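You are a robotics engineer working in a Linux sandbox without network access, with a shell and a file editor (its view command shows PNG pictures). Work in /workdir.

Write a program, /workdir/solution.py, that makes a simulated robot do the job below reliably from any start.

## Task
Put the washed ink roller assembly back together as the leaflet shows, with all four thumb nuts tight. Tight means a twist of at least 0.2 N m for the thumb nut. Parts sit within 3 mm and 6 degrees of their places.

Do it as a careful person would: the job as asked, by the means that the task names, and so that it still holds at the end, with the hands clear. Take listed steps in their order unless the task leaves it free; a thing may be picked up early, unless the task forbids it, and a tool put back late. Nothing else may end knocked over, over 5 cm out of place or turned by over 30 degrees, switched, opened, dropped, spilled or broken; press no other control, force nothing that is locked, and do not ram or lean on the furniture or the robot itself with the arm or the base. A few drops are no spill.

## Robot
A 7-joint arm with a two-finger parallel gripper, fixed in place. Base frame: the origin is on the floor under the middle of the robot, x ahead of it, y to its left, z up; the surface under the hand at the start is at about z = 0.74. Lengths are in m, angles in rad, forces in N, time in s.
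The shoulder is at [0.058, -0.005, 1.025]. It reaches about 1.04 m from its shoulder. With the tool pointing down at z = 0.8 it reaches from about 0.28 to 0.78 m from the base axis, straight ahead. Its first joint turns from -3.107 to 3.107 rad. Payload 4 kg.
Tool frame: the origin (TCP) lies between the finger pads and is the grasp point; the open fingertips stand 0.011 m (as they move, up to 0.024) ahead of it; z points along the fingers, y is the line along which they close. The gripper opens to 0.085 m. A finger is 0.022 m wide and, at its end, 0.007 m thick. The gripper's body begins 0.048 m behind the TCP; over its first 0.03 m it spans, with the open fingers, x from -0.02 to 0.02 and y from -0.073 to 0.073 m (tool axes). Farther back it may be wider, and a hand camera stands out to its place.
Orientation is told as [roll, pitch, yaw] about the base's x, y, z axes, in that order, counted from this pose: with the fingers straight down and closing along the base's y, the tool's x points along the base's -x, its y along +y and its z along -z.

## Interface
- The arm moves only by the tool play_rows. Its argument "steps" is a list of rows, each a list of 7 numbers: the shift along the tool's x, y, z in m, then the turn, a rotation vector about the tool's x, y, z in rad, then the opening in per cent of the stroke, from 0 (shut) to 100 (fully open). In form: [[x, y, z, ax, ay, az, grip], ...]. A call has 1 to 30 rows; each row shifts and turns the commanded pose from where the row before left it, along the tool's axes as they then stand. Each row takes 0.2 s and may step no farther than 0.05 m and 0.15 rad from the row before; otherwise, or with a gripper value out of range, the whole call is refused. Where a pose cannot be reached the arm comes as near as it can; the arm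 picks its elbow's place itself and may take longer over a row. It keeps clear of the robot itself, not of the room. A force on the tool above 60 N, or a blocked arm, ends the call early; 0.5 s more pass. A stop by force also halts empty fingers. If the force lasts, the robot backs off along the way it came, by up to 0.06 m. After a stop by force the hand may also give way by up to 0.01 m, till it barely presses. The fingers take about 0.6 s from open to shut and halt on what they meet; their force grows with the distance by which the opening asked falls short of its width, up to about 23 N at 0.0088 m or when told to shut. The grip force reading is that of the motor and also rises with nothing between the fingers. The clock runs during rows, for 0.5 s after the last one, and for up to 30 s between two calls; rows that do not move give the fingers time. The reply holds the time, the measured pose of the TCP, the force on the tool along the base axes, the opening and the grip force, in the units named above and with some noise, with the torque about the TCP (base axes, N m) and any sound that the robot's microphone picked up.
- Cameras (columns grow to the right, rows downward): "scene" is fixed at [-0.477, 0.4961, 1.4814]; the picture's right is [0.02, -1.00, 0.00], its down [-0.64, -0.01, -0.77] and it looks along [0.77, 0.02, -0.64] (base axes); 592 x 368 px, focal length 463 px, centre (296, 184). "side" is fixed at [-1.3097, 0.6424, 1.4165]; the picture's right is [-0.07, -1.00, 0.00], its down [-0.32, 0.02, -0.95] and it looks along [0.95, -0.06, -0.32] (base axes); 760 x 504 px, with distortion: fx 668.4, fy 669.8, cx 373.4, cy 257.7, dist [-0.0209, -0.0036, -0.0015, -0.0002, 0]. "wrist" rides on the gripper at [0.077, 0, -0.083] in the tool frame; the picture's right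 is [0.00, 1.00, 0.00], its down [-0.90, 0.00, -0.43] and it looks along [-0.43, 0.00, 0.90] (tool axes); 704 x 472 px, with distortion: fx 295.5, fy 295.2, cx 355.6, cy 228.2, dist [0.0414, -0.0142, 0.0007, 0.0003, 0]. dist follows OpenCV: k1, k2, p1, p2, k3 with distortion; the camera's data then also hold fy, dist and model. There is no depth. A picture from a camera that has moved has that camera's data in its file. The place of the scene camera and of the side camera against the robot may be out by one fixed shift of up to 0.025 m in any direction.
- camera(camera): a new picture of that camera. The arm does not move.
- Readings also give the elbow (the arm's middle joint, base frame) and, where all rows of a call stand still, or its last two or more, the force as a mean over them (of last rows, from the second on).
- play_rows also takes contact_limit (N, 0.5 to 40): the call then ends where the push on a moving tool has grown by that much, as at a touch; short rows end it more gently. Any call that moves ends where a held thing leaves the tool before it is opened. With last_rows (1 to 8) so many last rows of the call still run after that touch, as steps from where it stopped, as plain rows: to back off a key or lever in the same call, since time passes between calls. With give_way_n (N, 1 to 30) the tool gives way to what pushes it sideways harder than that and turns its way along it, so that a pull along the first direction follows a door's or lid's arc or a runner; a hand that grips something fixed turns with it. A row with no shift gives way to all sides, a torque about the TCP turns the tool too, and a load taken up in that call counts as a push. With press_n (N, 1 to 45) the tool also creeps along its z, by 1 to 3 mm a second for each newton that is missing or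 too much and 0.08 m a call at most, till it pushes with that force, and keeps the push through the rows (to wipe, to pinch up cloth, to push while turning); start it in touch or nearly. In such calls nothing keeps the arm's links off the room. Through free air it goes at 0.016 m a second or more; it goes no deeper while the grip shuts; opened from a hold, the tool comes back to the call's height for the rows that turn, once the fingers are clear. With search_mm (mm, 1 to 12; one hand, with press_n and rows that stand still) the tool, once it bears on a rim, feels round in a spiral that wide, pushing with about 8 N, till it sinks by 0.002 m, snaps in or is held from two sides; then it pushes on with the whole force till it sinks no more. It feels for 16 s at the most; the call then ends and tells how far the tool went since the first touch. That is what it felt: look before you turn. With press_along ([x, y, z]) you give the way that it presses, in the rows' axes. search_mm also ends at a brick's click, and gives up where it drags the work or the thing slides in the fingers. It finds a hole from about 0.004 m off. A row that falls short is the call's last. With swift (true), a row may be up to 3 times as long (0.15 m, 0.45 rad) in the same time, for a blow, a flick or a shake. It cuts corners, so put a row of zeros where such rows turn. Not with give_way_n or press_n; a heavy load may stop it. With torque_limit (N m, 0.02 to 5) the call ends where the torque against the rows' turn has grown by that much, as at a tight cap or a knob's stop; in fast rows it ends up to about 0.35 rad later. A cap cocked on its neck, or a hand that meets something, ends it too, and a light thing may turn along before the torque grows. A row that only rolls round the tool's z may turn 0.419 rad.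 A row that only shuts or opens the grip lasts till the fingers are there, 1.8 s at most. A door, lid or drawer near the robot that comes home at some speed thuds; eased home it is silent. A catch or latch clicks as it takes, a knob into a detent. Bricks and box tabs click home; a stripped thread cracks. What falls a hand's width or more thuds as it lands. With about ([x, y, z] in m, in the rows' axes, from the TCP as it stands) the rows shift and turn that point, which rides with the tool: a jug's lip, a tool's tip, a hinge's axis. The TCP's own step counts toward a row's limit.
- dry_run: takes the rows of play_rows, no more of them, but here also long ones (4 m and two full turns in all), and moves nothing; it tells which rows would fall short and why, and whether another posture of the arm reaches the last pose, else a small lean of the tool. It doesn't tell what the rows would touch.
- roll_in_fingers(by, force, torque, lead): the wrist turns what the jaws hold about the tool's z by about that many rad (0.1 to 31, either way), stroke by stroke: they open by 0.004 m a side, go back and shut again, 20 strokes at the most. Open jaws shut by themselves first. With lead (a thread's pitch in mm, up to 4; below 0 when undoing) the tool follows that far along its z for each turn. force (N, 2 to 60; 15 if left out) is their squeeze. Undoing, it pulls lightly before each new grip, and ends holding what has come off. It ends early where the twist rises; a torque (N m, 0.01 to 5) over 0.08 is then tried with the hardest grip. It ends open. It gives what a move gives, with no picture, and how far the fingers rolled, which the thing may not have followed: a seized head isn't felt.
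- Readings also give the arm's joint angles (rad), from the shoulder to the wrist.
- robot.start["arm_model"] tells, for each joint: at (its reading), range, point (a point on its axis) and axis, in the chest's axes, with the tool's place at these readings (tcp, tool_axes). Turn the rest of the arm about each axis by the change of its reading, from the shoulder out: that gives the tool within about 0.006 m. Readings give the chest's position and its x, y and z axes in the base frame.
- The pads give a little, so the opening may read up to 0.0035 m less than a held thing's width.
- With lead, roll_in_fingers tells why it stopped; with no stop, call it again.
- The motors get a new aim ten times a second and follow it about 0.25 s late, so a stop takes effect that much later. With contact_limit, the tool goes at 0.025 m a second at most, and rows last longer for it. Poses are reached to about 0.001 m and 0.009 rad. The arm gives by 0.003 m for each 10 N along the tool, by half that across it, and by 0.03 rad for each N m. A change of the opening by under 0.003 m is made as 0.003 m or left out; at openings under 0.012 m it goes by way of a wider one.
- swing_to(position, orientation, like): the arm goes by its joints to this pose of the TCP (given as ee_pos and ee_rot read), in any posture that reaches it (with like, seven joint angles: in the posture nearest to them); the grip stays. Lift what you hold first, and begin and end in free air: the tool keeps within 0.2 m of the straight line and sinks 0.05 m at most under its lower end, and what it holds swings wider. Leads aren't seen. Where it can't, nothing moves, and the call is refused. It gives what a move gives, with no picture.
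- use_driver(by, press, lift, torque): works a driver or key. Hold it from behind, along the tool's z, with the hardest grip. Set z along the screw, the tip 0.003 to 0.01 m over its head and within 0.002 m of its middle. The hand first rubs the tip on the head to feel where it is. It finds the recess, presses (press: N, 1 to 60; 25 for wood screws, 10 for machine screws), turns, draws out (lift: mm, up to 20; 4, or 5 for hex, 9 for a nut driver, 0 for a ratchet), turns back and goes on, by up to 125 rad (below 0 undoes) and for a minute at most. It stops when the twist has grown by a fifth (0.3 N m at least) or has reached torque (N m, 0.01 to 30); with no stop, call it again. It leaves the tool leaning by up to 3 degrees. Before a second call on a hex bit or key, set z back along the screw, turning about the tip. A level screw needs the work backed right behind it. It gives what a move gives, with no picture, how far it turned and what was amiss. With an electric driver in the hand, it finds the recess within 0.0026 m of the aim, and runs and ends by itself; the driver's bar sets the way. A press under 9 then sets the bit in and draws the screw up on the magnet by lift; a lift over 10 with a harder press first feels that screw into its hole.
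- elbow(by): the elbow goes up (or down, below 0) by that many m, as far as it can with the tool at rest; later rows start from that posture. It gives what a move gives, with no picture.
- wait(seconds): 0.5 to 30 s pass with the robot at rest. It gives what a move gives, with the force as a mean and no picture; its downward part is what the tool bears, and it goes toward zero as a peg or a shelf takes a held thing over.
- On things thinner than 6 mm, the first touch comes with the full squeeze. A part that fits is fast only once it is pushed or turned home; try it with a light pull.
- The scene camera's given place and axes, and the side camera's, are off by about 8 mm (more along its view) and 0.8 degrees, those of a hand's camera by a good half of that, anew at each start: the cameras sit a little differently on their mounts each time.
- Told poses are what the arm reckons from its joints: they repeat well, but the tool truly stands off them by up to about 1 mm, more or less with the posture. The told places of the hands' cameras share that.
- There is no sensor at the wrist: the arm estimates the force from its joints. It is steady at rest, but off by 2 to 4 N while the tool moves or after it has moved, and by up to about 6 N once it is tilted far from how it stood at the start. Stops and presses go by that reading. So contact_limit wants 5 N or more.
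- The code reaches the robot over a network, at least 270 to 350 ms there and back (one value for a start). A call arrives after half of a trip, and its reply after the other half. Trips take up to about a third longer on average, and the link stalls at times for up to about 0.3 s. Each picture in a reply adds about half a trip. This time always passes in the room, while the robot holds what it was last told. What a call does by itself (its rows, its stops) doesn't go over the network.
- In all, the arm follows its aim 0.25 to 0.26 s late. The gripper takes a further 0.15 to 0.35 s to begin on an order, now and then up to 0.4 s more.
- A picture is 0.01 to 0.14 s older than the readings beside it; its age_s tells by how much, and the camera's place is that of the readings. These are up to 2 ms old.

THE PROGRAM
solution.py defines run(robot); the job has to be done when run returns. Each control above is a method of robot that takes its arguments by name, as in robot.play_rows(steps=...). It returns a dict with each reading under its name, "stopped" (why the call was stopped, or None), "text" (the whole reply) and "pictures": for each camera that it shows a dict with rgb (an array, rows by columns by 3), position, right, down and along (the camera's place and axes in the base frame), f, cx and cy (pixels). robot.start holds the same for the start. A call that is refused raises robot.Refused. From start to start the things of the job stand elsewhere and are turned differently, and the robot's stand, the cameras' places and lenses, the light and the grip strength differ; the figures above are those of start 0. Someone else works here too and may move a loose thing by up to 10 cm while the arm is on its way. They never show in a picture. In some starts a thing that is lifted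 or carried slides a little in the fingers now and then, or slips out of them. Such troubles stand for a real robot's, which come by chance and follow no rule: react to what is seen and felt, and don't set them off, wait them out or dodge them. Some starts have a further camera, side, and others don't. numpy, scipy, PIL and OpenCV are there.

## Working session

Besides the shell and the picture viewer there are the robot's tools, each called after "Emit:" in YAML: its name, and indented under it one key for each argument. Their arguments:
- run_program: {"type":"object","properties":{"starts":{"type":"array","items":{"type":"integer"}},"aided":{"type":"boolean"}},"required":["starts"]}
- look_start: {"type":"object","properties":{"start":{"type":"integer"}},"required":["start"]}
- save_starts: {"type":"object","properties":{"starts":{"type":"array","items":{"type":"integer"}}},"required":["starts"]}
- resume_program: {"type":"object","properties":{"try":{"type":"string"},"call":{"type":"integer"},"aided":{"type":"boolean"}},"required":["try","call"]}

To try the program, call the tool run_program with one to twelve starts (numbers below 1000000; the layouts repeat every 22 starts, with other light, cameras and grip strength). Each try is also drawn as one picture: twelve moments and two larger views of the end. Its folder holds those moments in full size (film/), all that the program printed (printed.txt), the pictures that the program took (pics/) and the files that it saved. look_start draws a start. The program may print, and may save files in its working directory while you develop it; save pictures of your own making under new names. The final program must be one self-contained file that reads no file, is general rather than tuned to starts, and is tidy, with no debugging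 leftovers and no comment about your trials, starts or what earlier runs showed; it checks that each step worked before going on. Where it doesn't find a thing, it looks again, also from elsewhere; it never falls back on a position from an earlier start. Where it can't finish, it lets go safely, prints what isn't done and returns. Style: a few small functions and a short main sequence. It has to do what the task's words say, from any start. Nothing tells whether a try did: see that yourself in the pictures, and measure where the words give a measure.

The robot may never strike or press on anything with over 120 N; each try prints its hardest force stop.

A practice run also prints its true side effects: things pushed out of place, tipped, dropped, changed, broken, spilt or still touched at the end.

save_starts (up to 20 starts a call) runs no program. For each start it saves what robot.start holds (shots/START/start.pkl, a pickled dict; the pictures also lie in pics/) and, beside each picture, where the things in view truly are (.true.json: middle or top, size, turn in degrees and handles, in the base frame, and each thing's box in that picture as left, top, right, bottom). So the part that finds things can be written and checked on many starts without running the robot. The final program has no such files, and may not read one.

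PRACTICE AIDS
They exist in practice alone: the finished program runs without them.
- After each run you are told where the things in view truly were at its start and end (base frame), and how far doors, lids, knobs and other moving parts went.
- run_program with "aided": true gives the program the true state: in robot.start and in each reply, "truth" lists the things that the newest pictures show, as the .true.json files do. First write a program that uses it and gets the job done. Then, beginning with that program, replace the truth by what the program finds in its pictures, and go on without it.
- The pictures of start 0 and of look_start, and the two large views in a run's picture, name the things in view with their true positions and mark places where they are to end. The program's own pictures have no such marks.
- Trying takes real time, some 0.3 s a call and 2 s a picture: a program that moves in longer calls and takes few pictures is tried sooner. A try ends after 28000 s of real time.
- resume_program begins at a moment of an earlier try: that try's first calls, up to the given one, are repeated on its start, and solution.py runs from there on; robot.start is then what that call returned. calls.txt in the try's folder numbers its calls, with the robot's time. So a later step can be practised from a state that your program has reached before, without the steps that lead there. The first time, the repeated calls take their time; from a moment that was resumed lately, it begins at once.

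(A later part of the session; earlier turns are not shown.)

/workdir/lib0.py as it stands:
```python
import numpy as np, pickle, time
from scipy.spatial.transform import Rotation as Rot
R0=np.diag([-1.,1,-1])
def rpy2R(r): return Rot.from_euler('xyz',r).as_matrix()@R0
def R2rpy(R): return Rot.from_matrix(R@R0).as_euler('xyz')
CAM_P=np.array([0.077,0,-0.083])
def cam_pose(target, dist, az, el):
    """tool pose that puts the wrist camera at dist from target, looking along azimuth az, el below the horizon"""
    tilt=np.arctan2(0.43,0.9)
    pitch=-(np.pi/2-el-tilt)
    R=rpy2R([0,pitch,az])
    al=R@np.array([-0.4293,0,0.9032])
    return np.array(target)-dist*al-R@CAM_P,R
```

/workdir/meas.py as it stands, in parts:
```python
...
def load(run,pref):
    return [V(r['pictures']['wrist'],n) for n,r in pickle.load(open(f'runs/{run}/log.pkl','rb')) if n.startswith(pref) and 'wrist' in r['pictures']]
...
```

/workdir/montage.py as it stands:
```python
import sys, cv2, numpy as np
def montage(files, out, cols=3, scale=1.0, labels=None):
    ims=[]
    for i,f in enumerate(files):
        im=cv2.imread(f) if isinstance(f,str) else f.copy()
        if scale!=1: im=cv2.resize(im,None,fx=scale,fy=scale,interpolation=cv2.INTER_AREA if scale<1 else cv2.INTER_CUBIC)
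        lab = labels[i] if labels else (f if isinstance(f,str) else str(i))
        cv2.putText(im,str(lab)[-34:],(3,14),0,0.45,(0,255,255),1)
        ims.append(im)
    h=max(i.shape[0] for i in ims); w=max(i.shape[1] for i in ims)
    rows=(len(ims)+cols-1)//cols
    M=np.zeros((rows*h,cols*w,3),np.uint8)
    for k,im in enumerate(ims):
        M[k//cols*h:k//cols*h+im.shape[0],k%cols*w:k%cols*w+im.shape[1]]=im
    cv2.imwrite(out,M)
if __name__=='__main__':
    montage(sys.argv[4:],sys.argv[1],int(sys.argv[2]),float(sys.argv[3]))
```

View /workdir/tmp/a.png

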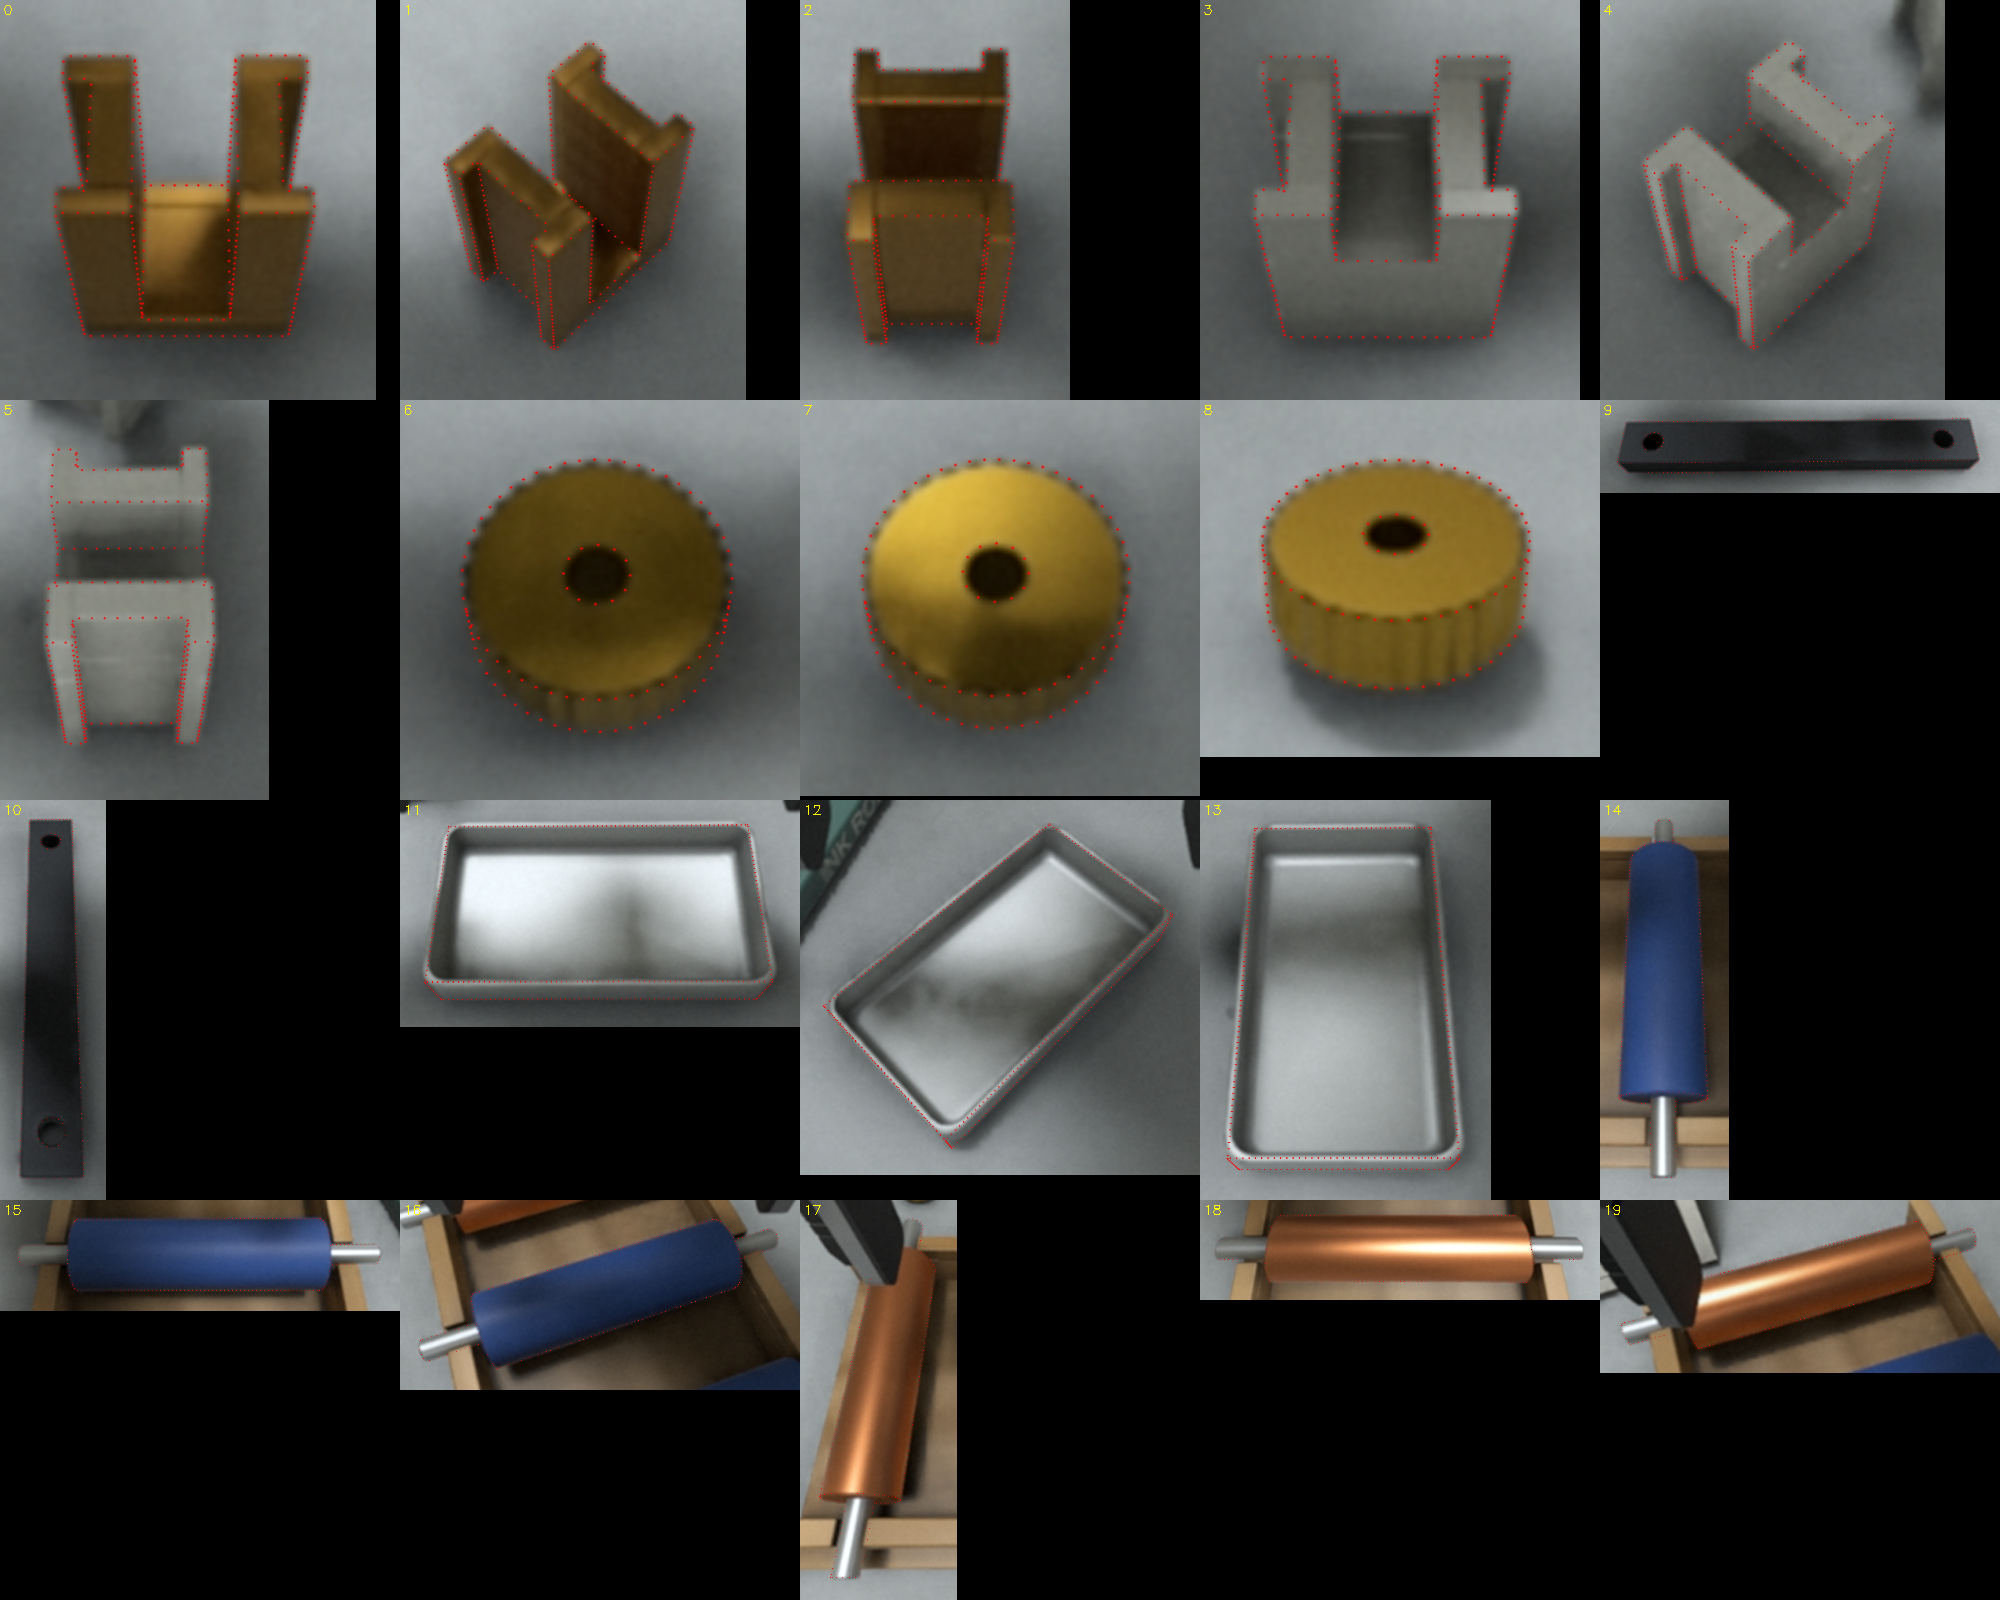

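```bash
cd /workdir; cat > truth.py <<'E'
import json,pickle,numpy as np
def things(s):
    out={}
    for k in range(s%22,60,22):
        for c in ['scene','wrist','side']:
            try: t=json.load(open(f'/workdir/shots/{k}/pics/000_{c}.true.json'))['things']
            except FileNotFoundError: continue
            for x in t: out.setdefault((x['name'],tuple(x['centre'][:2])),x)
    return list(out.values())
E
python3 - <<'E'
from truth import *
for s in range(22):
    d=pickle.load(open(f'shots/{s}/start.pkl','rb')); m=d['arm_model']
    T=things(s); fr=[x for x in T if x['name']=='roller frame'][0]
    a=np.radians(fr['yaw']); R=np.array([[np.cos(a),-np.sin(a)],[np.sin(a),np.cos(a)]])
    st=[np.linalg.norm(np.array(fr['centre'][:2])+R@[i*.072,j*.056]-m['point'][0][:2]) for i in(-1,1) for j in(-1,1)]
    far=[]
    for x in T:
        p=np.array(x['centre'][:2])-m['point'][0][:2]; r=np.linalg.norm(p)
        if r>0.70: far.append('%s %.3f rel%d'%(x['name'][:4],r,(x['yaw']-np.degrees(np.arctan2(p[1],p[0]))+90)%180-90))
    print(s,len(T),m['point'][0],'stud max %.3f'%max(st),far)
E
```

```text
0 16 [0.06, 0.0, -0.1284] stud max 0.618 ['bron 0.760 rel70', 'keep 0.844 rel-74']
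1 16 [0.06, 0.0, -0.1284] stud max 0.581 ['keep 0.713 rel-65']
2 16 [0.06, 0.0, -0.1284] stud max 0.704 ['nylo 0.744 rel45', 'keep 0.819 rel71', 'keep 0.759 rel17']
3 18 [0.06, 0.0, -0.1284] stud max 0.648 ['rubb 0.703 rel-37', 'copp 0.752 rel-41', 'copp 0.751 rel-41']
4 16 [0.06, 0.0, -0.1284] stud max 0.593 ['nylo 0.797 rel1', 'thum 0.701 rel14']
5 18 [0.06, 0.0, -0.1284] stud max 0.565 ['keep 0.741 rel60', 'keep 0.789 rel-78', 'thum 0.813 rel4', 'thum 0.813 rel4']
6 16 [0.06, 0.0, -0.1284] stud max 0.619 ['nylo 0.813 rel59', 'thum 0.766 rel53']
7 16 [0.06, 0.0, -0.1284] stud max 0.660 ['nylo 0.721 rel11', 'keep 0.732 rel-45', 'keep 0.800 rel46']
8 16 [0.06, 0.0, -0.1284] stud max 0.573 ['keep 0.774 rel-66']
9 16 [0.06, 0.0, -0.1284] stud max 0.580 ['bron 0.745 rel83', 'keep 0.721 rel45']
10 21 [0.06, 0.0, -0.1284] stud max 0.575 ['keep 0.805 rel61']
11 16 [0.06, 0.0, -0.1284] stud max 0.760 ['bron 0.721 rel-56', 'nylo 0.842 rel-45', 'copp 0.724 rel-79', 'keep 0.801 rel10']
12 20 [0.06, 0.0, -0.1284] stud max 0.651 ['bron 0.749 rel-86', 'nylo 0.761 rel33']
13 19 [0.06, 0.0, -0.1284] stud max 0.634 ['nylo 0.888 rel62', 'thum 0.737 rel-76', 'thum 0.808 rel19', 'nylo 0.888 rel62']
14 16 [0.06, 0.0, -0.1284] stud max 0.657 ['copp 0.711 rel-48', 'keep 0.744 rel89', 'thum 0.777 rel-12']
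15 16 [0.06, 0.0, -0.1284] stud max 0.693 ['keep 0.772 rel62', 'keep 0.758 rel-71', 'thum 0.708 rel-32']
16 16 [0.06, 0.0, -0.1284] stud max 0.618 ['nylo 0.762 rel-59', 'thum 0.784 rel1', 'thum 0.762 rel4']
17 17 [0.06, 0.0, -0.1284] stud max 0.598 ['keep 0.760 rel-38', 'thum 0.786 rel-43', 'keep 0.760 rel-38']
18 16 [0.06, 0.0, -0.1284] stud max 0.606 ['keep 0.802 rel38']
19 16 [0.06, 0.0, -0.1284] stud max 0.648 ['bron 0.749 rel23', 'keep 0.746 rel77', 'keep 0.726 rel-55', 'thum 0.828 rel-26', 'thum 0.713 rel-37']
20 16 [0.06, 0.0, -0.1284] stud max 0.756 ['bron 0.721 rel-64', 'nylo 0.745 rel3', 'keep 0.814 rel-80']
21 16 [0.06, 0.0, -0.1284] stud max 0.632 ['bron 0.725 rel6', 'keep 0.762 rel48', 'thum 0.804 rel72']
```

```bash
cd /workdir; ls -la --time-style=full-iso runs/ runs/004_start0 | head -20; python3 - <<'E'
import cv2,numpy as np
from montage import montage
montage([f'shots/{s}/pics/000_wrist.png' for s in (2,4,6,9,11,13,17,20,21)],'tmp/a.png',3,0.85)
E
```

```text
runs/:
total 16
drwxr-xr-x 4 agent agent 4096 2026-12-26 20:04:32.289263838 +0000 .
drwxr-xr-x 7 agent agent 4096 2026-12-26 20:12:44.281284589 +0000 ..
drwxr-xr-x 4 agent agent 4096 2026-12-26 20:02:43.949259268 +0000 003_start0
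drwxr-xr-x 4 agent agent 4096 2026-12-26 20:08:11.029273064 +0000 004_start0

runs/004_start0:
total 30552
drwxr-xr-x 4 agent agent     4096 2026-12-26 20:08:11.029273064 +0000 .
drwxr-xr-x 4 agent agent     4096 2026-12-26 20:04:32.289263838 +0000 ..
-rw-r--r-- 1 agent agent     3139 1970-01-01 00:00:00.000000000 +0000 calls.txt
drwxr-xr-x 2 agent agent     4096 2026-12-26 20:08:11.009273063 +0000 film
-rw-r--r-- 1 agent agent  1493627 1970-01-01 00:00:00.000000000 +0000 film.png
-rw-r--r-- 1 agent agent 29755563 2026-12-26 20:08:00.261272610 +0000 log.pkl
drwxr-xr-x 2 agent agent     4096 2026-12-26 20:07:59.196827955 +0000 pics
-rw-r--r-- 1 agent agent     4542 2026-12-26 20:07:58.036095015 +0000 printed.txt
-rw-r--r-- 1 agent agent     2304 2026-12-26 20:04:32.295361057 +0000 solution.py
```

View /workdir/tmp/a.png

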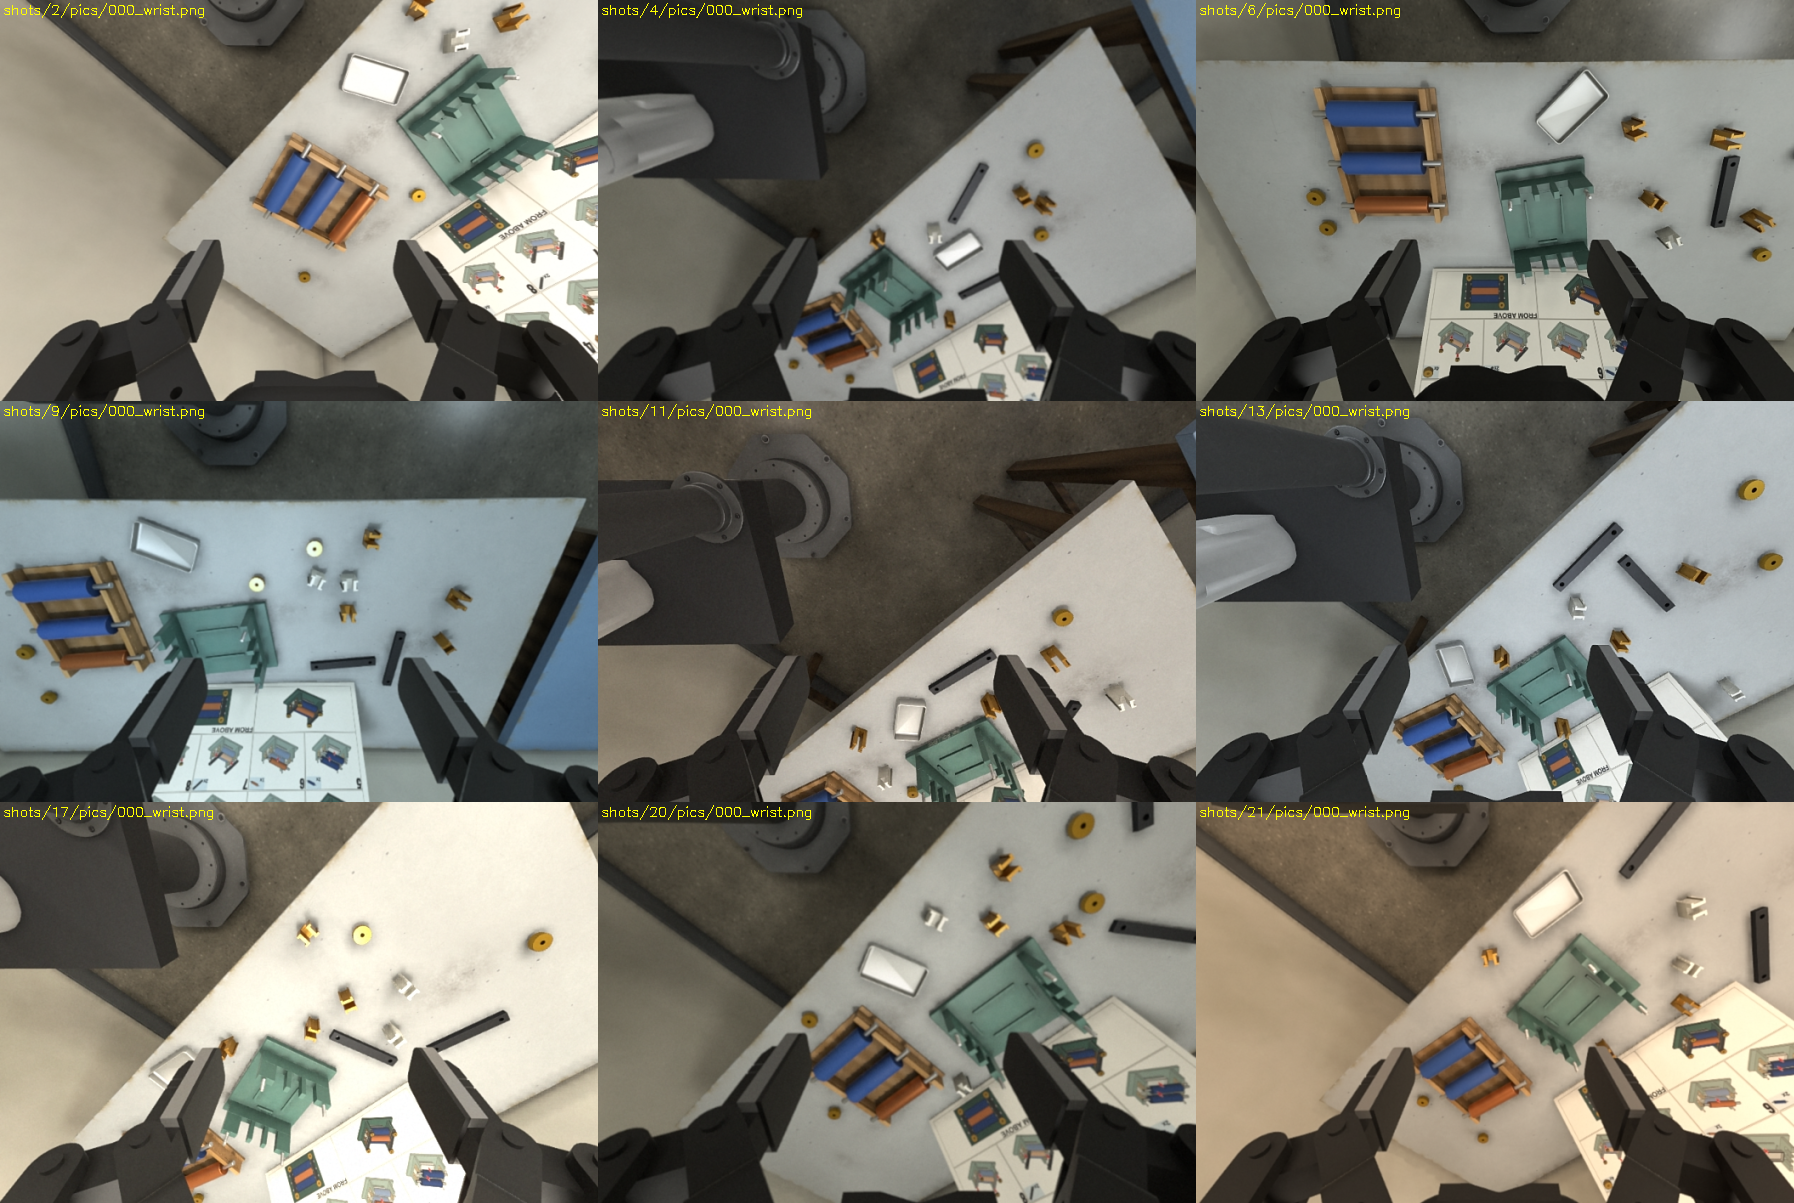

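```bash
cd /workdir; cat >> lib0.py <<'E'
def pose(p,yaw=0,R=None):
    T=np.eye(4); T[:3,3]=p; T[:3,:3]=rpy2R([0,0,yaw]) if R is None else R; return T
def Rz(a): return Rot.from_rotvec([0,0,a]).as_matrix()
def tip(w): return 0.011+np.sqrt(0.0575**2-(0.037-(0.0854-w)/2)**2)-0.044
LOG=[]
class Arm:
    def __init__(s,robot):
        s.robot=robot; s.r=robot.start; s.cmd=s.now(); s.grip=100
    def now(s): return pose(s.r['ee_pos'],R=rpy2R(s.r['ee_rot']))
    def rel(s,T):
        y=R2rpy(T[:3,:3])[2]; return (y-np.arctan2(T[1,3],T[0,3]-.06))%(2*np.pi)-2*np.pi
    def say(s,tag):
        r=s.r; N=s.now(); print('%-8s t=%.1f'%(tag,r['clock']),np.round(N[:3,3],4),'err',np.round((N[:3,3]-s.cmd[:3,3])*1000,1),np.round(Rot.from_matrix(N[:3,:3]@s.cmd[:3,:3].T).as_rotvec()*1000),'F',r['wrist_force'],'op',r['opening'],r['gripper_force'],r['stopped'] or '',[l for l in r['text'].split('\n') if l.split(':')[0] not in KNOWN])
    def rows(s,Ts,tag='',**kw):
        st=[];A=s.cmd
        for T in Ts:
            D=np.linalg.inv(A)@T; st.append([float(x) for x in (*D[:3,3],*Rot.from_matrix(D[:3,:3]).as_rotvec(),s.grip)]); A=T
        s.r=s.robot.play_rows(steps=st,**kw); s.cmd=A; s.say(tag)
        if s.r['stopped'] or 'press_n' in kw: s.cmd=s.now()
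        return s.r
    def to(s,T,tag='',step=0.045,**kw):
        A=s.cmd; ya,yb=R2rpy(A[:3,:3])[2],R2rpy(T[:3,:3])[2]
        az=lambda T:np.arctan2(T[1,3],T[0,3]-.06)
        dy=s.rel(T)+az(T)-s.rel(A)-az(A)
        rest=Rot.from_matrix(Rz(-dy)@T[:3,:3]@A[:3,:3].T).as_rotvec()
        n=max(1,int(np.ceil(max(np.linalg.norm(T[:3,3]-A[:3,3])/step,(abs(dy)+np.linalg.norm(rest))/0.14))))
        Ts=[pose(A[:3,3]+(T[:3,3]-A[:3,3])*k/n,R=Rz(dy*k/n)@Rot.from_rotvec(rest*k/n).as_matrix()@A[:3,:3]) for k in range(1,n+1)]
        for i in range(0,n,30): s.rows(Ts[i:i+30],tag,**kw)
        return s.r
    def jaws(s,w,tag='jaws'):
        s.grip=float(np.clip(w/0.085*100,0,100)); return s.rows([s.cmd],tag)
    def shot(s,name,cam='wrist'):
        r=s.robot.camera(camera=cam); r['last']=dict(s.r); LOG.append((name,r))
KNOWN={'clock','ee_pos','ee_rot','wrist_force','moment','opening','gripper_force','joint angles','elbow','chest position','chest axes',"joints allow a turn about the tool's z of"}
E
cat lib0.py > solution.py; cat >> solution.py <<'E'
r_=np.radians
FP=np.array([0.3786,0.4557,0.7400]); FY=r_(-32.95)
def fr(x,y,z): return FP+Rz(FY)@[x,y,z]
def up(T,d): T=T.copy(); T[2,3]+=d; return T
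def pick(a,name,xy,yaw,tipz,w,op):
    T=pose([*xy,0.7405+tipz+tip(w)],yaw); H=T.copy(); H[2,3]=0.90
    a.grip=op/0.085*100
    a.to(H,'over'); a.to(up(T,0.05),'hover'); a.shot(name+'_hover'); a.to(T,'down',step=0.02); a.shot(name+'_down'); a.jaws(0); a.shot(name+'_grip'); a.to(H,'lift'); a.shot(name+'_lift')
    return T[2,3]-0.7405
def place(a,name,p,yaw,h,depth,op):
    T=pose(p+[0,0,h],yaw); H=T.copy(); H[2,3]=0.90
    a.to(H,'over'); a.to(up(T,depth+0.004),'hover'); a.shot(name+'_above')
    E=a.now()[:3,3]-a.cmd[:3,3]; T[:3,3]-=E; a.to(up(T,depth+0.004),'fix')
    a.to(up(T,-0.002),'insert',step=0.004,contact_limit=8); a.shot(name+'_in')
    if a.r['ee_pos'][2]>T[2,3]+0.004:
        a.rows([a.cmd]*3,'search',press_n=10,search_mm=3)
    return H
def leave(a,name,H,op):
    a.jaws(op); a.shot(name+'_open'); H[:2,3]=a.cmd[:2,3]; a.to(H,'away')
def run(robot):
    a=Arm(robot)
    a.cmd=pose(robot.start['ee_pos'],0)
    a.rows([a.cmd],'zero'); a.rows([a.cmd],'zero')
    h=pick(a,'pan',[0.2572,0.3581],r_(-56.8),0.007,0.056,0.08)
    leave(a,'pan',place(a,'pan',fr(0,0,0.015),FY,h,0.006,0.07),0.07)
    h=pick(a,'br1',[0.1091,0.4931],r_(48.9-90),0.016,0.019,0.04)
    leave(a,'br1',place(a,'br1',fr(-0.072,-0.029,0.042),FY-np.pi/2,h,0.036,0.03),0.03)
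    h=pick(a,'br2',[0.3500,0.2640],r_(16-90),0.016,0.019,0.04)
    leave(a,'br2',place(a,'br2',fr(0.072,-0.029,0.042),FY-np.pi/2,h,0.036,0.03),0.03)
    h=pick(a,'roll',[0.546,0.3047],r_(-48.1),0.022,0.036,0.055)
    leave(a,'roll',place(a,'roll',fr(0,-0.029,0.053-0.029),FY,h,0.030,0.045),0.045)
    h=pick(a,'bar',[0.183,0.6031],r_(66.2-90),0.002,0.018,0.04)
    leave(a,'bar',place(a,'bar',fr(-0.072,0,0.078),FY-np.pi/2,h,0.021,0.03),0.03)
    h=pick(a,'nut',[-0.0122,0.6306],r_(-40),0.004,0.026,0.045)
    H=place(a,'nut',fr(-0.072,-0.056,0.092),FY-np.pi/2,h,0.007,0.03)
    for k in range(5):
        t=time.time()
        a.r=robot.roll_in_fingers(by=20,force=15,torque=0.3,lead=1.0); a.say('roll'); print(time.time()-t,a.r['joint angles']); a.shot('nut_roll%d'%k)
        if a.r['stopped'] or 'twist' in a.r['text']: break
    a.cmd=a.now(); a.grip=60; a.to(up(a.cmd,0.06),'away'); a.shot('end'); a.shot('end','scene')
    T=pose(fr(0.072,0.0,0.06+0.024),FY-np.pi/2)
    a.to(up(T,0.08),'over'); a.to(T,'down',step=0.02); a.jaws(0)
    T[:2,3]+=np.array([-0.6,-0.8])*0.03; a.to(T,'drag',step=0.004,contact_limit=20); a.shot('drag'); a.jaws(0.04); a.to(up(a.cmd,0.08),'away')
    pickle.dump(LOG,open('log.pkl','wb'))
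E
```

```text
(no output)
```

Emit:
run_program:
  starts: [0]

```text
start 0: the program ran to its end; ended at 360 s after 127 calls; force stops 0; side effects: none; picture: runs/005_start0/film.png
truly, at the start (base frame, m): roller frame middle [0.38, 0.454, 0.789], turned -33.0 degrees; drip pan middle [0.258, 0.356, 0.748], turned -57.0 degrees; bronze bearing middle [0.351, 0.262, 0.758], turned 16.0 degrees; bronze bearing middle [0.073, 0.602, 0.758], turned 10.0 degrees; nylon bearing middle [0.262, 0.623, 0.758], turned 57.0 degrees; nylon bearing middle [0.309, 0.596, 0.758], turned -155.0 degrees; bronze bearing middle [0.056, 0.76, 0.758], turned -19.0 degrees; bronze bearing middle [0.11, 0.491, 0.758], turned 49.0 degrees; rubber roller middle [0.547, 0.302, 0.769], turned -48.0 degrees; copper roller middle [0.603, 0.353, 0.769], turned -48.0 degrees; rubber roller middle [0.491, 0.252, 0.769], turned -48.0 degrees; keeper bar middle [0.218, 0.829, 0.745], turned -175.0 degrees; keeper bar middle [0.184, 0.601, 0.745], turned 66.0 degrees; thumb nut middle [0.058, 0.544, 0.747], turned -116.0 degrees; thumb nut middle [-0.011, 0.629, 0.747], turned -30.0 degrees; thumb nut middle [0.708, 0.252, 0.747], turned 72.0 degrees
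truly, at the end (base frame, m): roller frame middle [0.378, 0.449, 0.789], turned -35.0 degrees; drip pan middle [0.379, 0.45, 0.762], turned -35.0 degrees; bronze bearing middle [0.419, 0.384, 0.799], turned -35.0 degrees; bronze bearing middle [0.073, 0.602, 0.758], turned 10.0 degrees; nylon bearing middle [0.262, 0.623, 0.758], turned 57.0 degrees; nylon bearing middle [0.309, 0.596, 0.758], turned -155.0 degrees; bronze bearing middle [0.056, 0.76, 0.758], turned -19.0 degrees; bronze bearing middle [0.302, 0.468, 0.799], turned -35.0 degrees; rubber roller middle [0.361, 0.426, 0.792], turned -35.0 degrees; copper roller middle [0.603, 0.353, 0.769], turned -48.0 degrees; rubber roller middle [0.491, 0.252, 0.769], turned -48.0 degrees; keeper bar middle [0.218, 0.829, 0.745], turned -175.0 degrees; keeper bar middle [0.318, 0.491, 0.822], turned -35.0 degrees; thumb nut middle [0.058, 0.544, 0.747], turned -116.0 degrees; thumb nut middle [0.286, 0.445, 0.834], turned -129.0 degrees; thumb nut middle [0.708, 0.252, 0.747], turned 72.0 degrees
got"]
search   t=158.3 [0.2884 0.4461 0.8623] err [ 0.8 -2.8 -5.9] [-3. -4. -7.] F [0.5, 0.9, 0.2] op 0.0236 23.2 stopped in row 3: it sank and bears again, or is held from two sides; the commanded pose is now the measured one ['mean force: [-0.68, -0.05, 6.46]', 'the tool went since the first touch: [0.0009, -0.0028, -0.0058]', 'stopped in row 3: it sank and bears again, or is held from two sides; the commanded pose is now the measured one']
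roll     t=221.3 [0.2884 0.4459 0.8591] err [ 0.  -0.2 -3.2] [5.000e+00 1.000e+00 2.793e+03] F [0.9, 1.6, -0.7] op 0.036 0.1  ['mean force: [0.78, 1.49, -0.91]', 'fingers rolled: 16.057', 'strokes: 6']
71.72468948364258 [1.587, 0.764, 0.84, 1.606, -0.634, 1.066, -3.061]
roll     t=281.6 [0.2885 0.4465 0.8576] err [ 0.1  0.4 -4.7] [ -12.    4. 2793.] F [-0.5, 0.3, -0.5] op 0.036 0.3  ['mean force: [-0.34, 0.2, -0.4]', 'fingers rolled: 12.566', 'strokes: 5']
72.5694968700409 [1.6, 0.771, 0.853, 1.609, -0.639, 1.059, -3.061]
roll     t=344.5 [0.2883 0.4459 0.8558] err [-0.1 -0.2 -6.5] [   1.    1. -471.] F [-0.1, 0.8, -1.7] op 0.0364 0.1 the twist at the wrist rose to the torque asked for ['mean force: [-0.19, 0.68, -1.73]', 'fingers rolled: 9.442', 'strokes: 6', 'stopped: the twist at the wrist rose to the torque asked for']
75.68083930015564 [1.093, 0.649, -0.003, 1.59, 0.003, 0.902, -0.574]
away     t=347.1 [0.2887 0.446  0.9145] err [ 0.4  0.1 -1.3] [0. 0. 0.] F [0.2, 0.2, -0.9] op 0.0512 0.1  []
over     t=350.0 [0.4393 0.4161 0.9026] err [ 0.3 -0.4 -1.4] [ 3.  1. -4.] F [-0.9, 1.0, -0.6] op 0.0512 0.0  []
down     t=351.6 [0.4385 0.4157 0.8223] err [-0.5 -0.8 -1.7] [ 1.  2. -3.] F [0.8, 1.6, -0.7] op 0.0512 0.0  []
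jaws     t=353.5 [0.44   0.4155 0.8228] err [ 1.  -1.  -1.2] [ 2. -1. -4.] F [1.9, 0.6, -1.6] op 0.012 22.4  ['mean force: [1.22, 1.17, -1.61]']
drag     t=355.9 [0.4327 0.404  0.8241] err [11.7 11.5  0.1] [ 16. -23.  -8.] F [0.2, -1.5, 0.3] op 0.012 23.2 stopped in row 7: the force on the tool changed by as much as was asked; the commanded pose now lies on the row's line, as far along as the tool got ["stopped in row 7: the force on the tool changed by as much as was asked; the commanded pose now lies on the row's line, as far along as the tool got"]
jaws     t=358.2 [0.4357 0.4037 0.8234] err [ 3.  -0.3 -0.7] [ 0. -9.  2.] F [3.4, -1.4, -3.2] op 0.0408 0.0  ['mean force: [2.44, -1.32, -2.18]']
away     t=359.6 [0.4323 0.4054 0.9043] err [-0.4  1.4  0.2] [ 3. -4.  4.] F [0.4, 1.2, -0.6] op 0.04 0.0  []
```

```bash
cd /workdir; cut -c1-330 runs/005_start0/printed.txt | grep -v '^over\|^away\|^lift' | head -90
```

```text
zero     t=0.9 [0.4438 0.121  1.03  ] err [ 0.1 -0.1 -0.1] [0. 0. 0.] F [0.1, 0.1, 0.0] op 0.0852 0.1  ['mean force: [0.12, 0.05, -0.04]']
zero     t=2.0 [0.4438 0.121  1.0301] err [ 0.1 -0.1  0. ] [0. 0. 0.] F [0.3, 0.0, -0.2] op 0.0852 0.0  ['mean force: [0.12, 0.02, -0.01]']
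hover    t=6.1 [0.257  0.3582 0.8167] err [-0.2  0.1 -0.8] [ 1.  3. -2.] F [0.1, 1.3, -0.4] op 0.0804 0.1  []
down     t=8.2 [0.257  0.3583 0.7668] err [-0.2  0.2 -0.7] [ 1.  3. -2.] F [-0.7, 1.5, -1.3] op 0.0804 0.0  []
jaws     t=10.8 [0.2571 0.3583 0.7671] err [-0.1  0.2 -0.4] [ 2.  1. -2.] F [-0.5, 1.5, -1.1] op 0.0559 23.1  ['mean force: [-0.52, 1.52, -1.14]']
hover    t=16.7 [0.3787 0.4563 0.7923] err [0.1 0.6 0.3] [0. 0. 2.] F [0.7, 0.4, -2.2] op 0.0559 22.9  []
fix      t=18.4 [0.3783 0.4557 0.7916] err [-0.2  0.6 -0.1] [-2.  1.  2.] F [1.3, 1.0, -2.5] op 0.0559 22.9  []
insert   t=20.4 [0.3786 0.4556 0.7832] err [0.1 0.5 3.5] [-4. -6.  3.] F [0.5, 0.1, -0.3] op 0.0559 23.2 stopped in row 4: the force on the tool changed by as much as was asked; the commanded pose now lies on the row's line, as far along as the tool got ["stopped in row 4: the force on the tool changed by as much as was asked; t
jaws     t=22.4 [0.3785 0.4559 0.7832] err [-0.1  0.3  0. ] [ 1.  2. -1.] F [0.7, 0.4, -0.8] op 0.0701 0.0  ['mean force: [0.55, 0.33, -0.58]']
hover    t=28.1 [0.1092 0.4933 0.8319] err [0.1 0.2 1. ] [4. 8. 0.] F [0.9, 0.7, -2.4] op 0.04 0.1  []
down     t=30.2 [0.1087 0.4935 0.7818] err [-0.4  0.4  0.9] [4. 8. 0.] F [-0.4, 0.3, -0.8] op 0.04 0.0  []
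jaws     t=32.2 [0.1087 0.4933 0.7822] err [-0.4  0.2  1.3] [4. 8. 0.] F [-0.4, -0.1, -1.0] op 0.0187 22.7  ['mean force: [-0.24, 0.14, -0.98]']
hover    t=39.3 [0.3021 0.4696 0.8625] err [-0.3 -0.9  0.1] [ 4.  6. -1.] F [0.8, 0.1, -1.2] op 0.0187 22.6  []
fix      t=41.1 [0.3033 0.4709 0.8625] err [ 0.6 -0.6  0.3] [ 3.  4. -1.] F [0.1, 0.6, -1.5] op 0.0187 22.3  []
insert   t=42.7 [0.3029 0.471  0.8592] err [ 0.2 -0.5 39. ] [ 4.  6. -1.] F [-1.0, -0.2, -0.7] op 0.0187 22.7 stopped in row 4: the force on the tool changed by as much as was asked; the commanded pose now lies on the row's line, as far along as the tool got ["stopped in row 4: the force on the tool changed by as much as was ask
search   t=49.3 [0.3042 0.4711 0.8232] err [  1.3   0.1 -36. ] [ 2. -6. -2.] F [0.4, 0.3, -0.6] op 0.0187 23.1 stopped in row 3: it sank and bears again, or is held from two sides; the commanded pose is now the measured one ['mean force: [-0.38, 0.07, 3.44]', 'the tool went since the first touch: [0.0014, 0.0, -0.0361]', 'stoppe
jaws     t=50.8 [0.3041 0.4711 0.8231] err [-0.1  0.  -0.1] [-0.  0.  2.] F [0.2, 0.4, -1.0] op 0.0304 0.0  ['mean force: [0.09, 0.34, -0.96]']
hover    t=56.3 [0.3502 0.264  0.8295] err [ 0.2  0.  -1.4] [-2. -1.  4.] F [0.0, 0.0, 0.1] op 0.0404 0.1  []
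down     t=58.4 [0.3501 0.2636 0.7798] err [ 0.1 -0.4 -1.1] [ 1. -2.  2.] F [0.7, -0.2, -0.7] op 0.0404 0.1  []
jaws     t=60.7 [0.3501 0.2639 0.7801] err [ 0.1 -0.1 -0.8] [ 1. -4.  4.] F [0.9, -0.2, -0.5] op 0.0187 23.1  ['mean force: [0.89, -0.21, -0.44]']
hover    t=67.1 [0.4237 0.3928 0.8622] err [ 0.5  0.6 -0.2] [ 4. -3.  6.] F [0.4, 0.3, -2.6] op 0.0187 23.1  []
fix      t=68.8 [0.4232 0.3922 0.8615] err [ 0.4  0.6 -1. ] [ 3. -2.  6.] F [0.9, 0.9, -2.7] op 0.0187 23.3  []
insert   t=70.3 [0.4222 0.3927 0.857 ] err [-0.6  1.1 36.5] [ 3. -2.  6.] F [-0.2, 1.7, -1.6] op 0.0187 22.6 stopped in row 3: the force on the tool changed by as much as was asked; the commanded pose now lies on the row's line, as far along as the tool got ["stopped in row 3: the force on the tool changed by as much as was aske
search   t=77.5 [0.4251 0.3915 0.8213] err [  2.9  -1.2 -35.7] [17.  3. -9.] F [-0.6, 1.1, -0.7] op 0.0187 22.8 stopped in row 3: it sank and bears again, or is held from two sides; the commanded pose is now the measured one ['mean force: [-0.67, 1.24, 3.21]', 'the tool went since the first touch: [0.0027, -0.001, -0.0359]', 'st
jaws     t=79.0 [0.4252 0.3917 0.8212] err [ 0.1  0.2 -0.1] [0. 0. 0.] F [-0.2, 1.5, -1.0] op 0.0304 0.0  ['mean force: [-0.46, 1.4, -0.8]']
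hover    t=85.1 [0.5465 0.3054 0.8359] err [0.5 0.7 0.2] [-1. -1.  4.] F [0.3, 0.8, -0.3] op 0.0552 0.0  []
down     t=87.2 [0.5467 0.305  0.786 ] err [0.7 0.3 0.3] [ 1. -2.  4.] F [-0.1, 0.6, -1.0] op 0.0552 0.1  []
jaws     t=89.7 [0.5464 0.305  0.7862] err [0.4 0.3 0.5] [ 1. -2.  4.] F [0.1, 0.3, -1.5] op 0.0355 23.3  ['mean force: [-0.08, 0.45, -1.33]']
hover    t=95.5 [0.3633 0.4318 0.8421] err [ 0.5  0.4 -1.1] [-1. -2.  2.] F [0.0, 2.2, -3.0] op 0.0355 22.6  []
fix      t=97.2 [0.3631 0.4315 0.8433] err [ 0.7  0.6 -0.9] [-3. -1.  2.] F [0.0, 0.9, -4.8] op 0.0355 22.6  []
insert   t=100.5 [0.3626 0.4309 0.8098] err [ 0.2 -0.   1.6] [-5. -5.  1.] F [-1.0, 0.5, -2.2] op 0.0355 22.7 stopped in row 10: the force on the tool changed by as much as was asked; the commanded pose now lies on the row's line, as far along as the tool got ["stopped in row 10: the force on the tool changed by as much as was a
jaws     t=102.6 [0.3627 0.4311 0.8101] err [0.1 0.2 0.3] [0. 0. 0.] F [-0.7, 0.7, -0.3] op 0.0451 0.0  ['mean force: [-0.71, 0.61, -0.87]']
hover    t=108.2 [0.183  0.6038 0.8178] err [0.  0.7 0.9] [ 3.  1. -1.] F [0.5, -0.1, -0.7] op 0.04 0.0  []
down     t=110.3 [0.1828 0.6034 0.7679] err [-0.2  0.3  1. ] [ 1.  2. -1.] F [-0.8, -0.1, -1.6] op 0.04 0.0  []
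jaws     t=112.4 [0.1825 0.6034 0.7676] err [-0.5  0.3  0.7] [ 1.  2. -1.] F [-0.9, -0.6, -2.2] op 0.018 22.6  ['mean force: [-0.77, -0.31, -1.94]']
hover    t=119.8 [0.3188 0.4952 0.8699] err [0.6 0.3 0.5] [ 4.  3. -1.] F [-1.1, 0.8, -3.9] op 0.018 22.8  []
fix      t=121.5 [0.317  0.4953 0.8689] err [-0.6  0.8 -0. ] [3. 4. 1.] F [-0.5, -0.1, -3.1] op 0.018 22.8  []
insert   t=123.0 [0.3177 0.4951 0.8664] err [ 0.1  0.6 24.5] [4. 3. 1.] F [-0.7, 0.6, 0.3] op 0.018 22.2 stopped in row 3: the force on the tool changed by as much as was asked; the commanded pose now lies on the row's line, as far along as the tool got ["stopped in row 3: the force on the tool changed by as much as was asked; t
search   t=128.9 [0.3189 0.4946 0.8441] err [  1.2  -0.5 -22.3] [ 9. -8. -2.] F [-0.9, -0.2, 4.4] op 0.018 22.0 stopped in row 3: it sank and bears again, or is held from two sides; the commanded pose is now the measured one ['mean force: [-0.79, 0.63, 2.59]', 'the tool went since the first touch: [0.0014, -0.0009, -0.0222]', 's
jaws     t=130.4 [0.3189 0.4945 0.8441] err [ 0.  -0.1  0. ] [-0.  0.  2.] F [-0.9, 0.9, -0.9] op 0.0304 0.1  ['mean force: [-1.0, 0.79, -0.89]']
hover    t=138.2 [-0.0125  0.6303  0.819 ] err [-0.3 -0.3  0.5] [-3.  5.  0.] F [0.6, 1.1, -1.2] op 0.0456 0.2  []
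down     t=140.3 [-0.0125  0.631   0.7695] err [-0.3  0.4  1. ] [-3.  5.  0.] F [0.4, 0.6, -1.3] op 0.0456 0.0  []
jaws     t=142.9 [-0.0125  0.6309  0.7695] err [-0.3  0.3  1. ] [-3.  5.  0.] F [0.8, 0.4, -1.2] op 0.0252 22.7  ['mean force: [0.66, 0.39, -1.26]']
hover    t=149.9 [0.2884 0.4475 0.8712] err [ 0.7 -0.4  0.2] [2. 3. 6.] F [-0.3, -0.5, -1.5] op 0.0252 23.2  []
fix      t=151.6 [0.2873 0.4487 0.8715] err [0.3 0.5 0.6] [2. 3. 6.] F [-0.1, 0.5, -1.8] op 0.0252 23.4  []
insert   t=153.1 [0.2876 0.4489 0.8682] err [ 0.6  0.7 10.3] [2. 3. 6.] F [0.5, 0.6, 0.1] op 0.0252 22.8 stopped in row 3: the force on the tool changed by as much as was asked; the commanded pose now lies on the row's line, as far along as the tool got ["stopped in row 3: the force on the tool changed by as much as was asked; t
search   t=158.3 [0.2884 0.4461 0.8623] err [ 0.8 -2.8 -5.9] [-3. -4. -7.] F [0.5, 0.9, 0.2] op 0.0236 23.2 stopped in row 3: it sank and bears again, or is held from two sides; the commanded pose is now the measured one ['mean force: [-0.68, -0.05, 6.46]', 'the tool went since the first touch: [0.0009, -0.0028, -0.0058]', 'stop
roll     t=221.3 [0.2884 0.4459 0.8591] err [ 0.  -0.2 -3.2] [5.000e+00 1.000e+00 2.793e+03] F [0.9, 1.6, -0.7] op 0.036 0.1  ['mean force: [0.78, 1.49, -0.91]', 'fingers rolled: 16.057', 'strokes: 6']
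71.72468948364258 [1.587, 0.764, 0.84, 1.606, -0.634, 1.066, -3.061]
roll     t=281.6 [0.2885 0.4465 0.8576] err [ 0.1  0.4 -4.7] [ -12.    4. 2793.] F [-0.5, 0.3, -0.5] op 0.036 0.3  ['mean force: [-0.34, 0.2, -0.4]', 'fingers rolled: 12.566', 'strokes: 5']
72.5694968700409 [1.6, 0.771, 0.853, 1.609, -0.639, 1.059, -3.061]
roll     t=344.5 [0.2883 0.4459 0.8558] err [-0.1 -0.2 -6.5] [   1.    1. -471.] F [-0.1, 0.8, -1.7] op 0.0364 0.1 the twist at the wrist rose to the torque asked for ['mean force: [-0.19, 0.68, -1.73]', 'fingers rolled: 9.442', 'strokes: 6', 'stopped: the twist at the wrist rose to the torque asked for']
75.68083930015564 [1.093, 0.649, -0.003, 1.59, 0.003, 0.902, -0.574]
down     t=351.6 [0.4385 0.4157 0.8223] err [-0.5 -0.8 -1.7] [ 1.  2. -3.] F [0.8, 1.6, -0.7] op 0.0512 0.0  []
jaws     t=353.5 [0.44   0.4155 0.8228] err [ 1.  -1.  -1.2] [ 2. -1. -4.] F [1.9, 0.6, -1.6] op 0.012 22.4  ['mean force: [1.22, 1.17, -1.61]']
drag     t=355.9 [0.4327 0.404  0.8241] err [11.7 11.5  0.1] [ 16. -23.  -8.] F [0.2, -1.5, 0.3] op 0.012 23.2 stopped in row 7: the force on the tool changed by as much as was asked; the commanded pose now lies on the row's line, as far along as the tool got ["stopped in row 7: the force on the tool changed by as much as was as
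jaws     t=358.2 [0.4357 0.4037 0.8234] err [ 3.  -0.3 -0.7] [ 0. -9.  2.] F [3.4, -1.4, -3.2] op 0.0408 0.0  ['mean force: [2.44, -1.32, -2.18]']
```

```bash
cd /workdir; python3 - <<'E'
import pickle,cv2
from montage import montage
L=pickle.load(open('runs/005_start0/log.pkl','rb'))
W={n:r['pictures']['wrist']['rgb'][::-1,::-1,::-1].copy() for n,r in L if 'wrist' in r['pictures']}
N=['pan_hover','pan_lift','pan_above','pan_open','br1_hover','br1_down','br1_above','br1_open','roll_grip','roll_above','bar_grip','bar_above','nut_grip','nut_above','nut_in','end']
montage([W[n][20:380,110:590] for n in N],'tmp/a.png',4,1,N)
E
```

```text
(no output)
```

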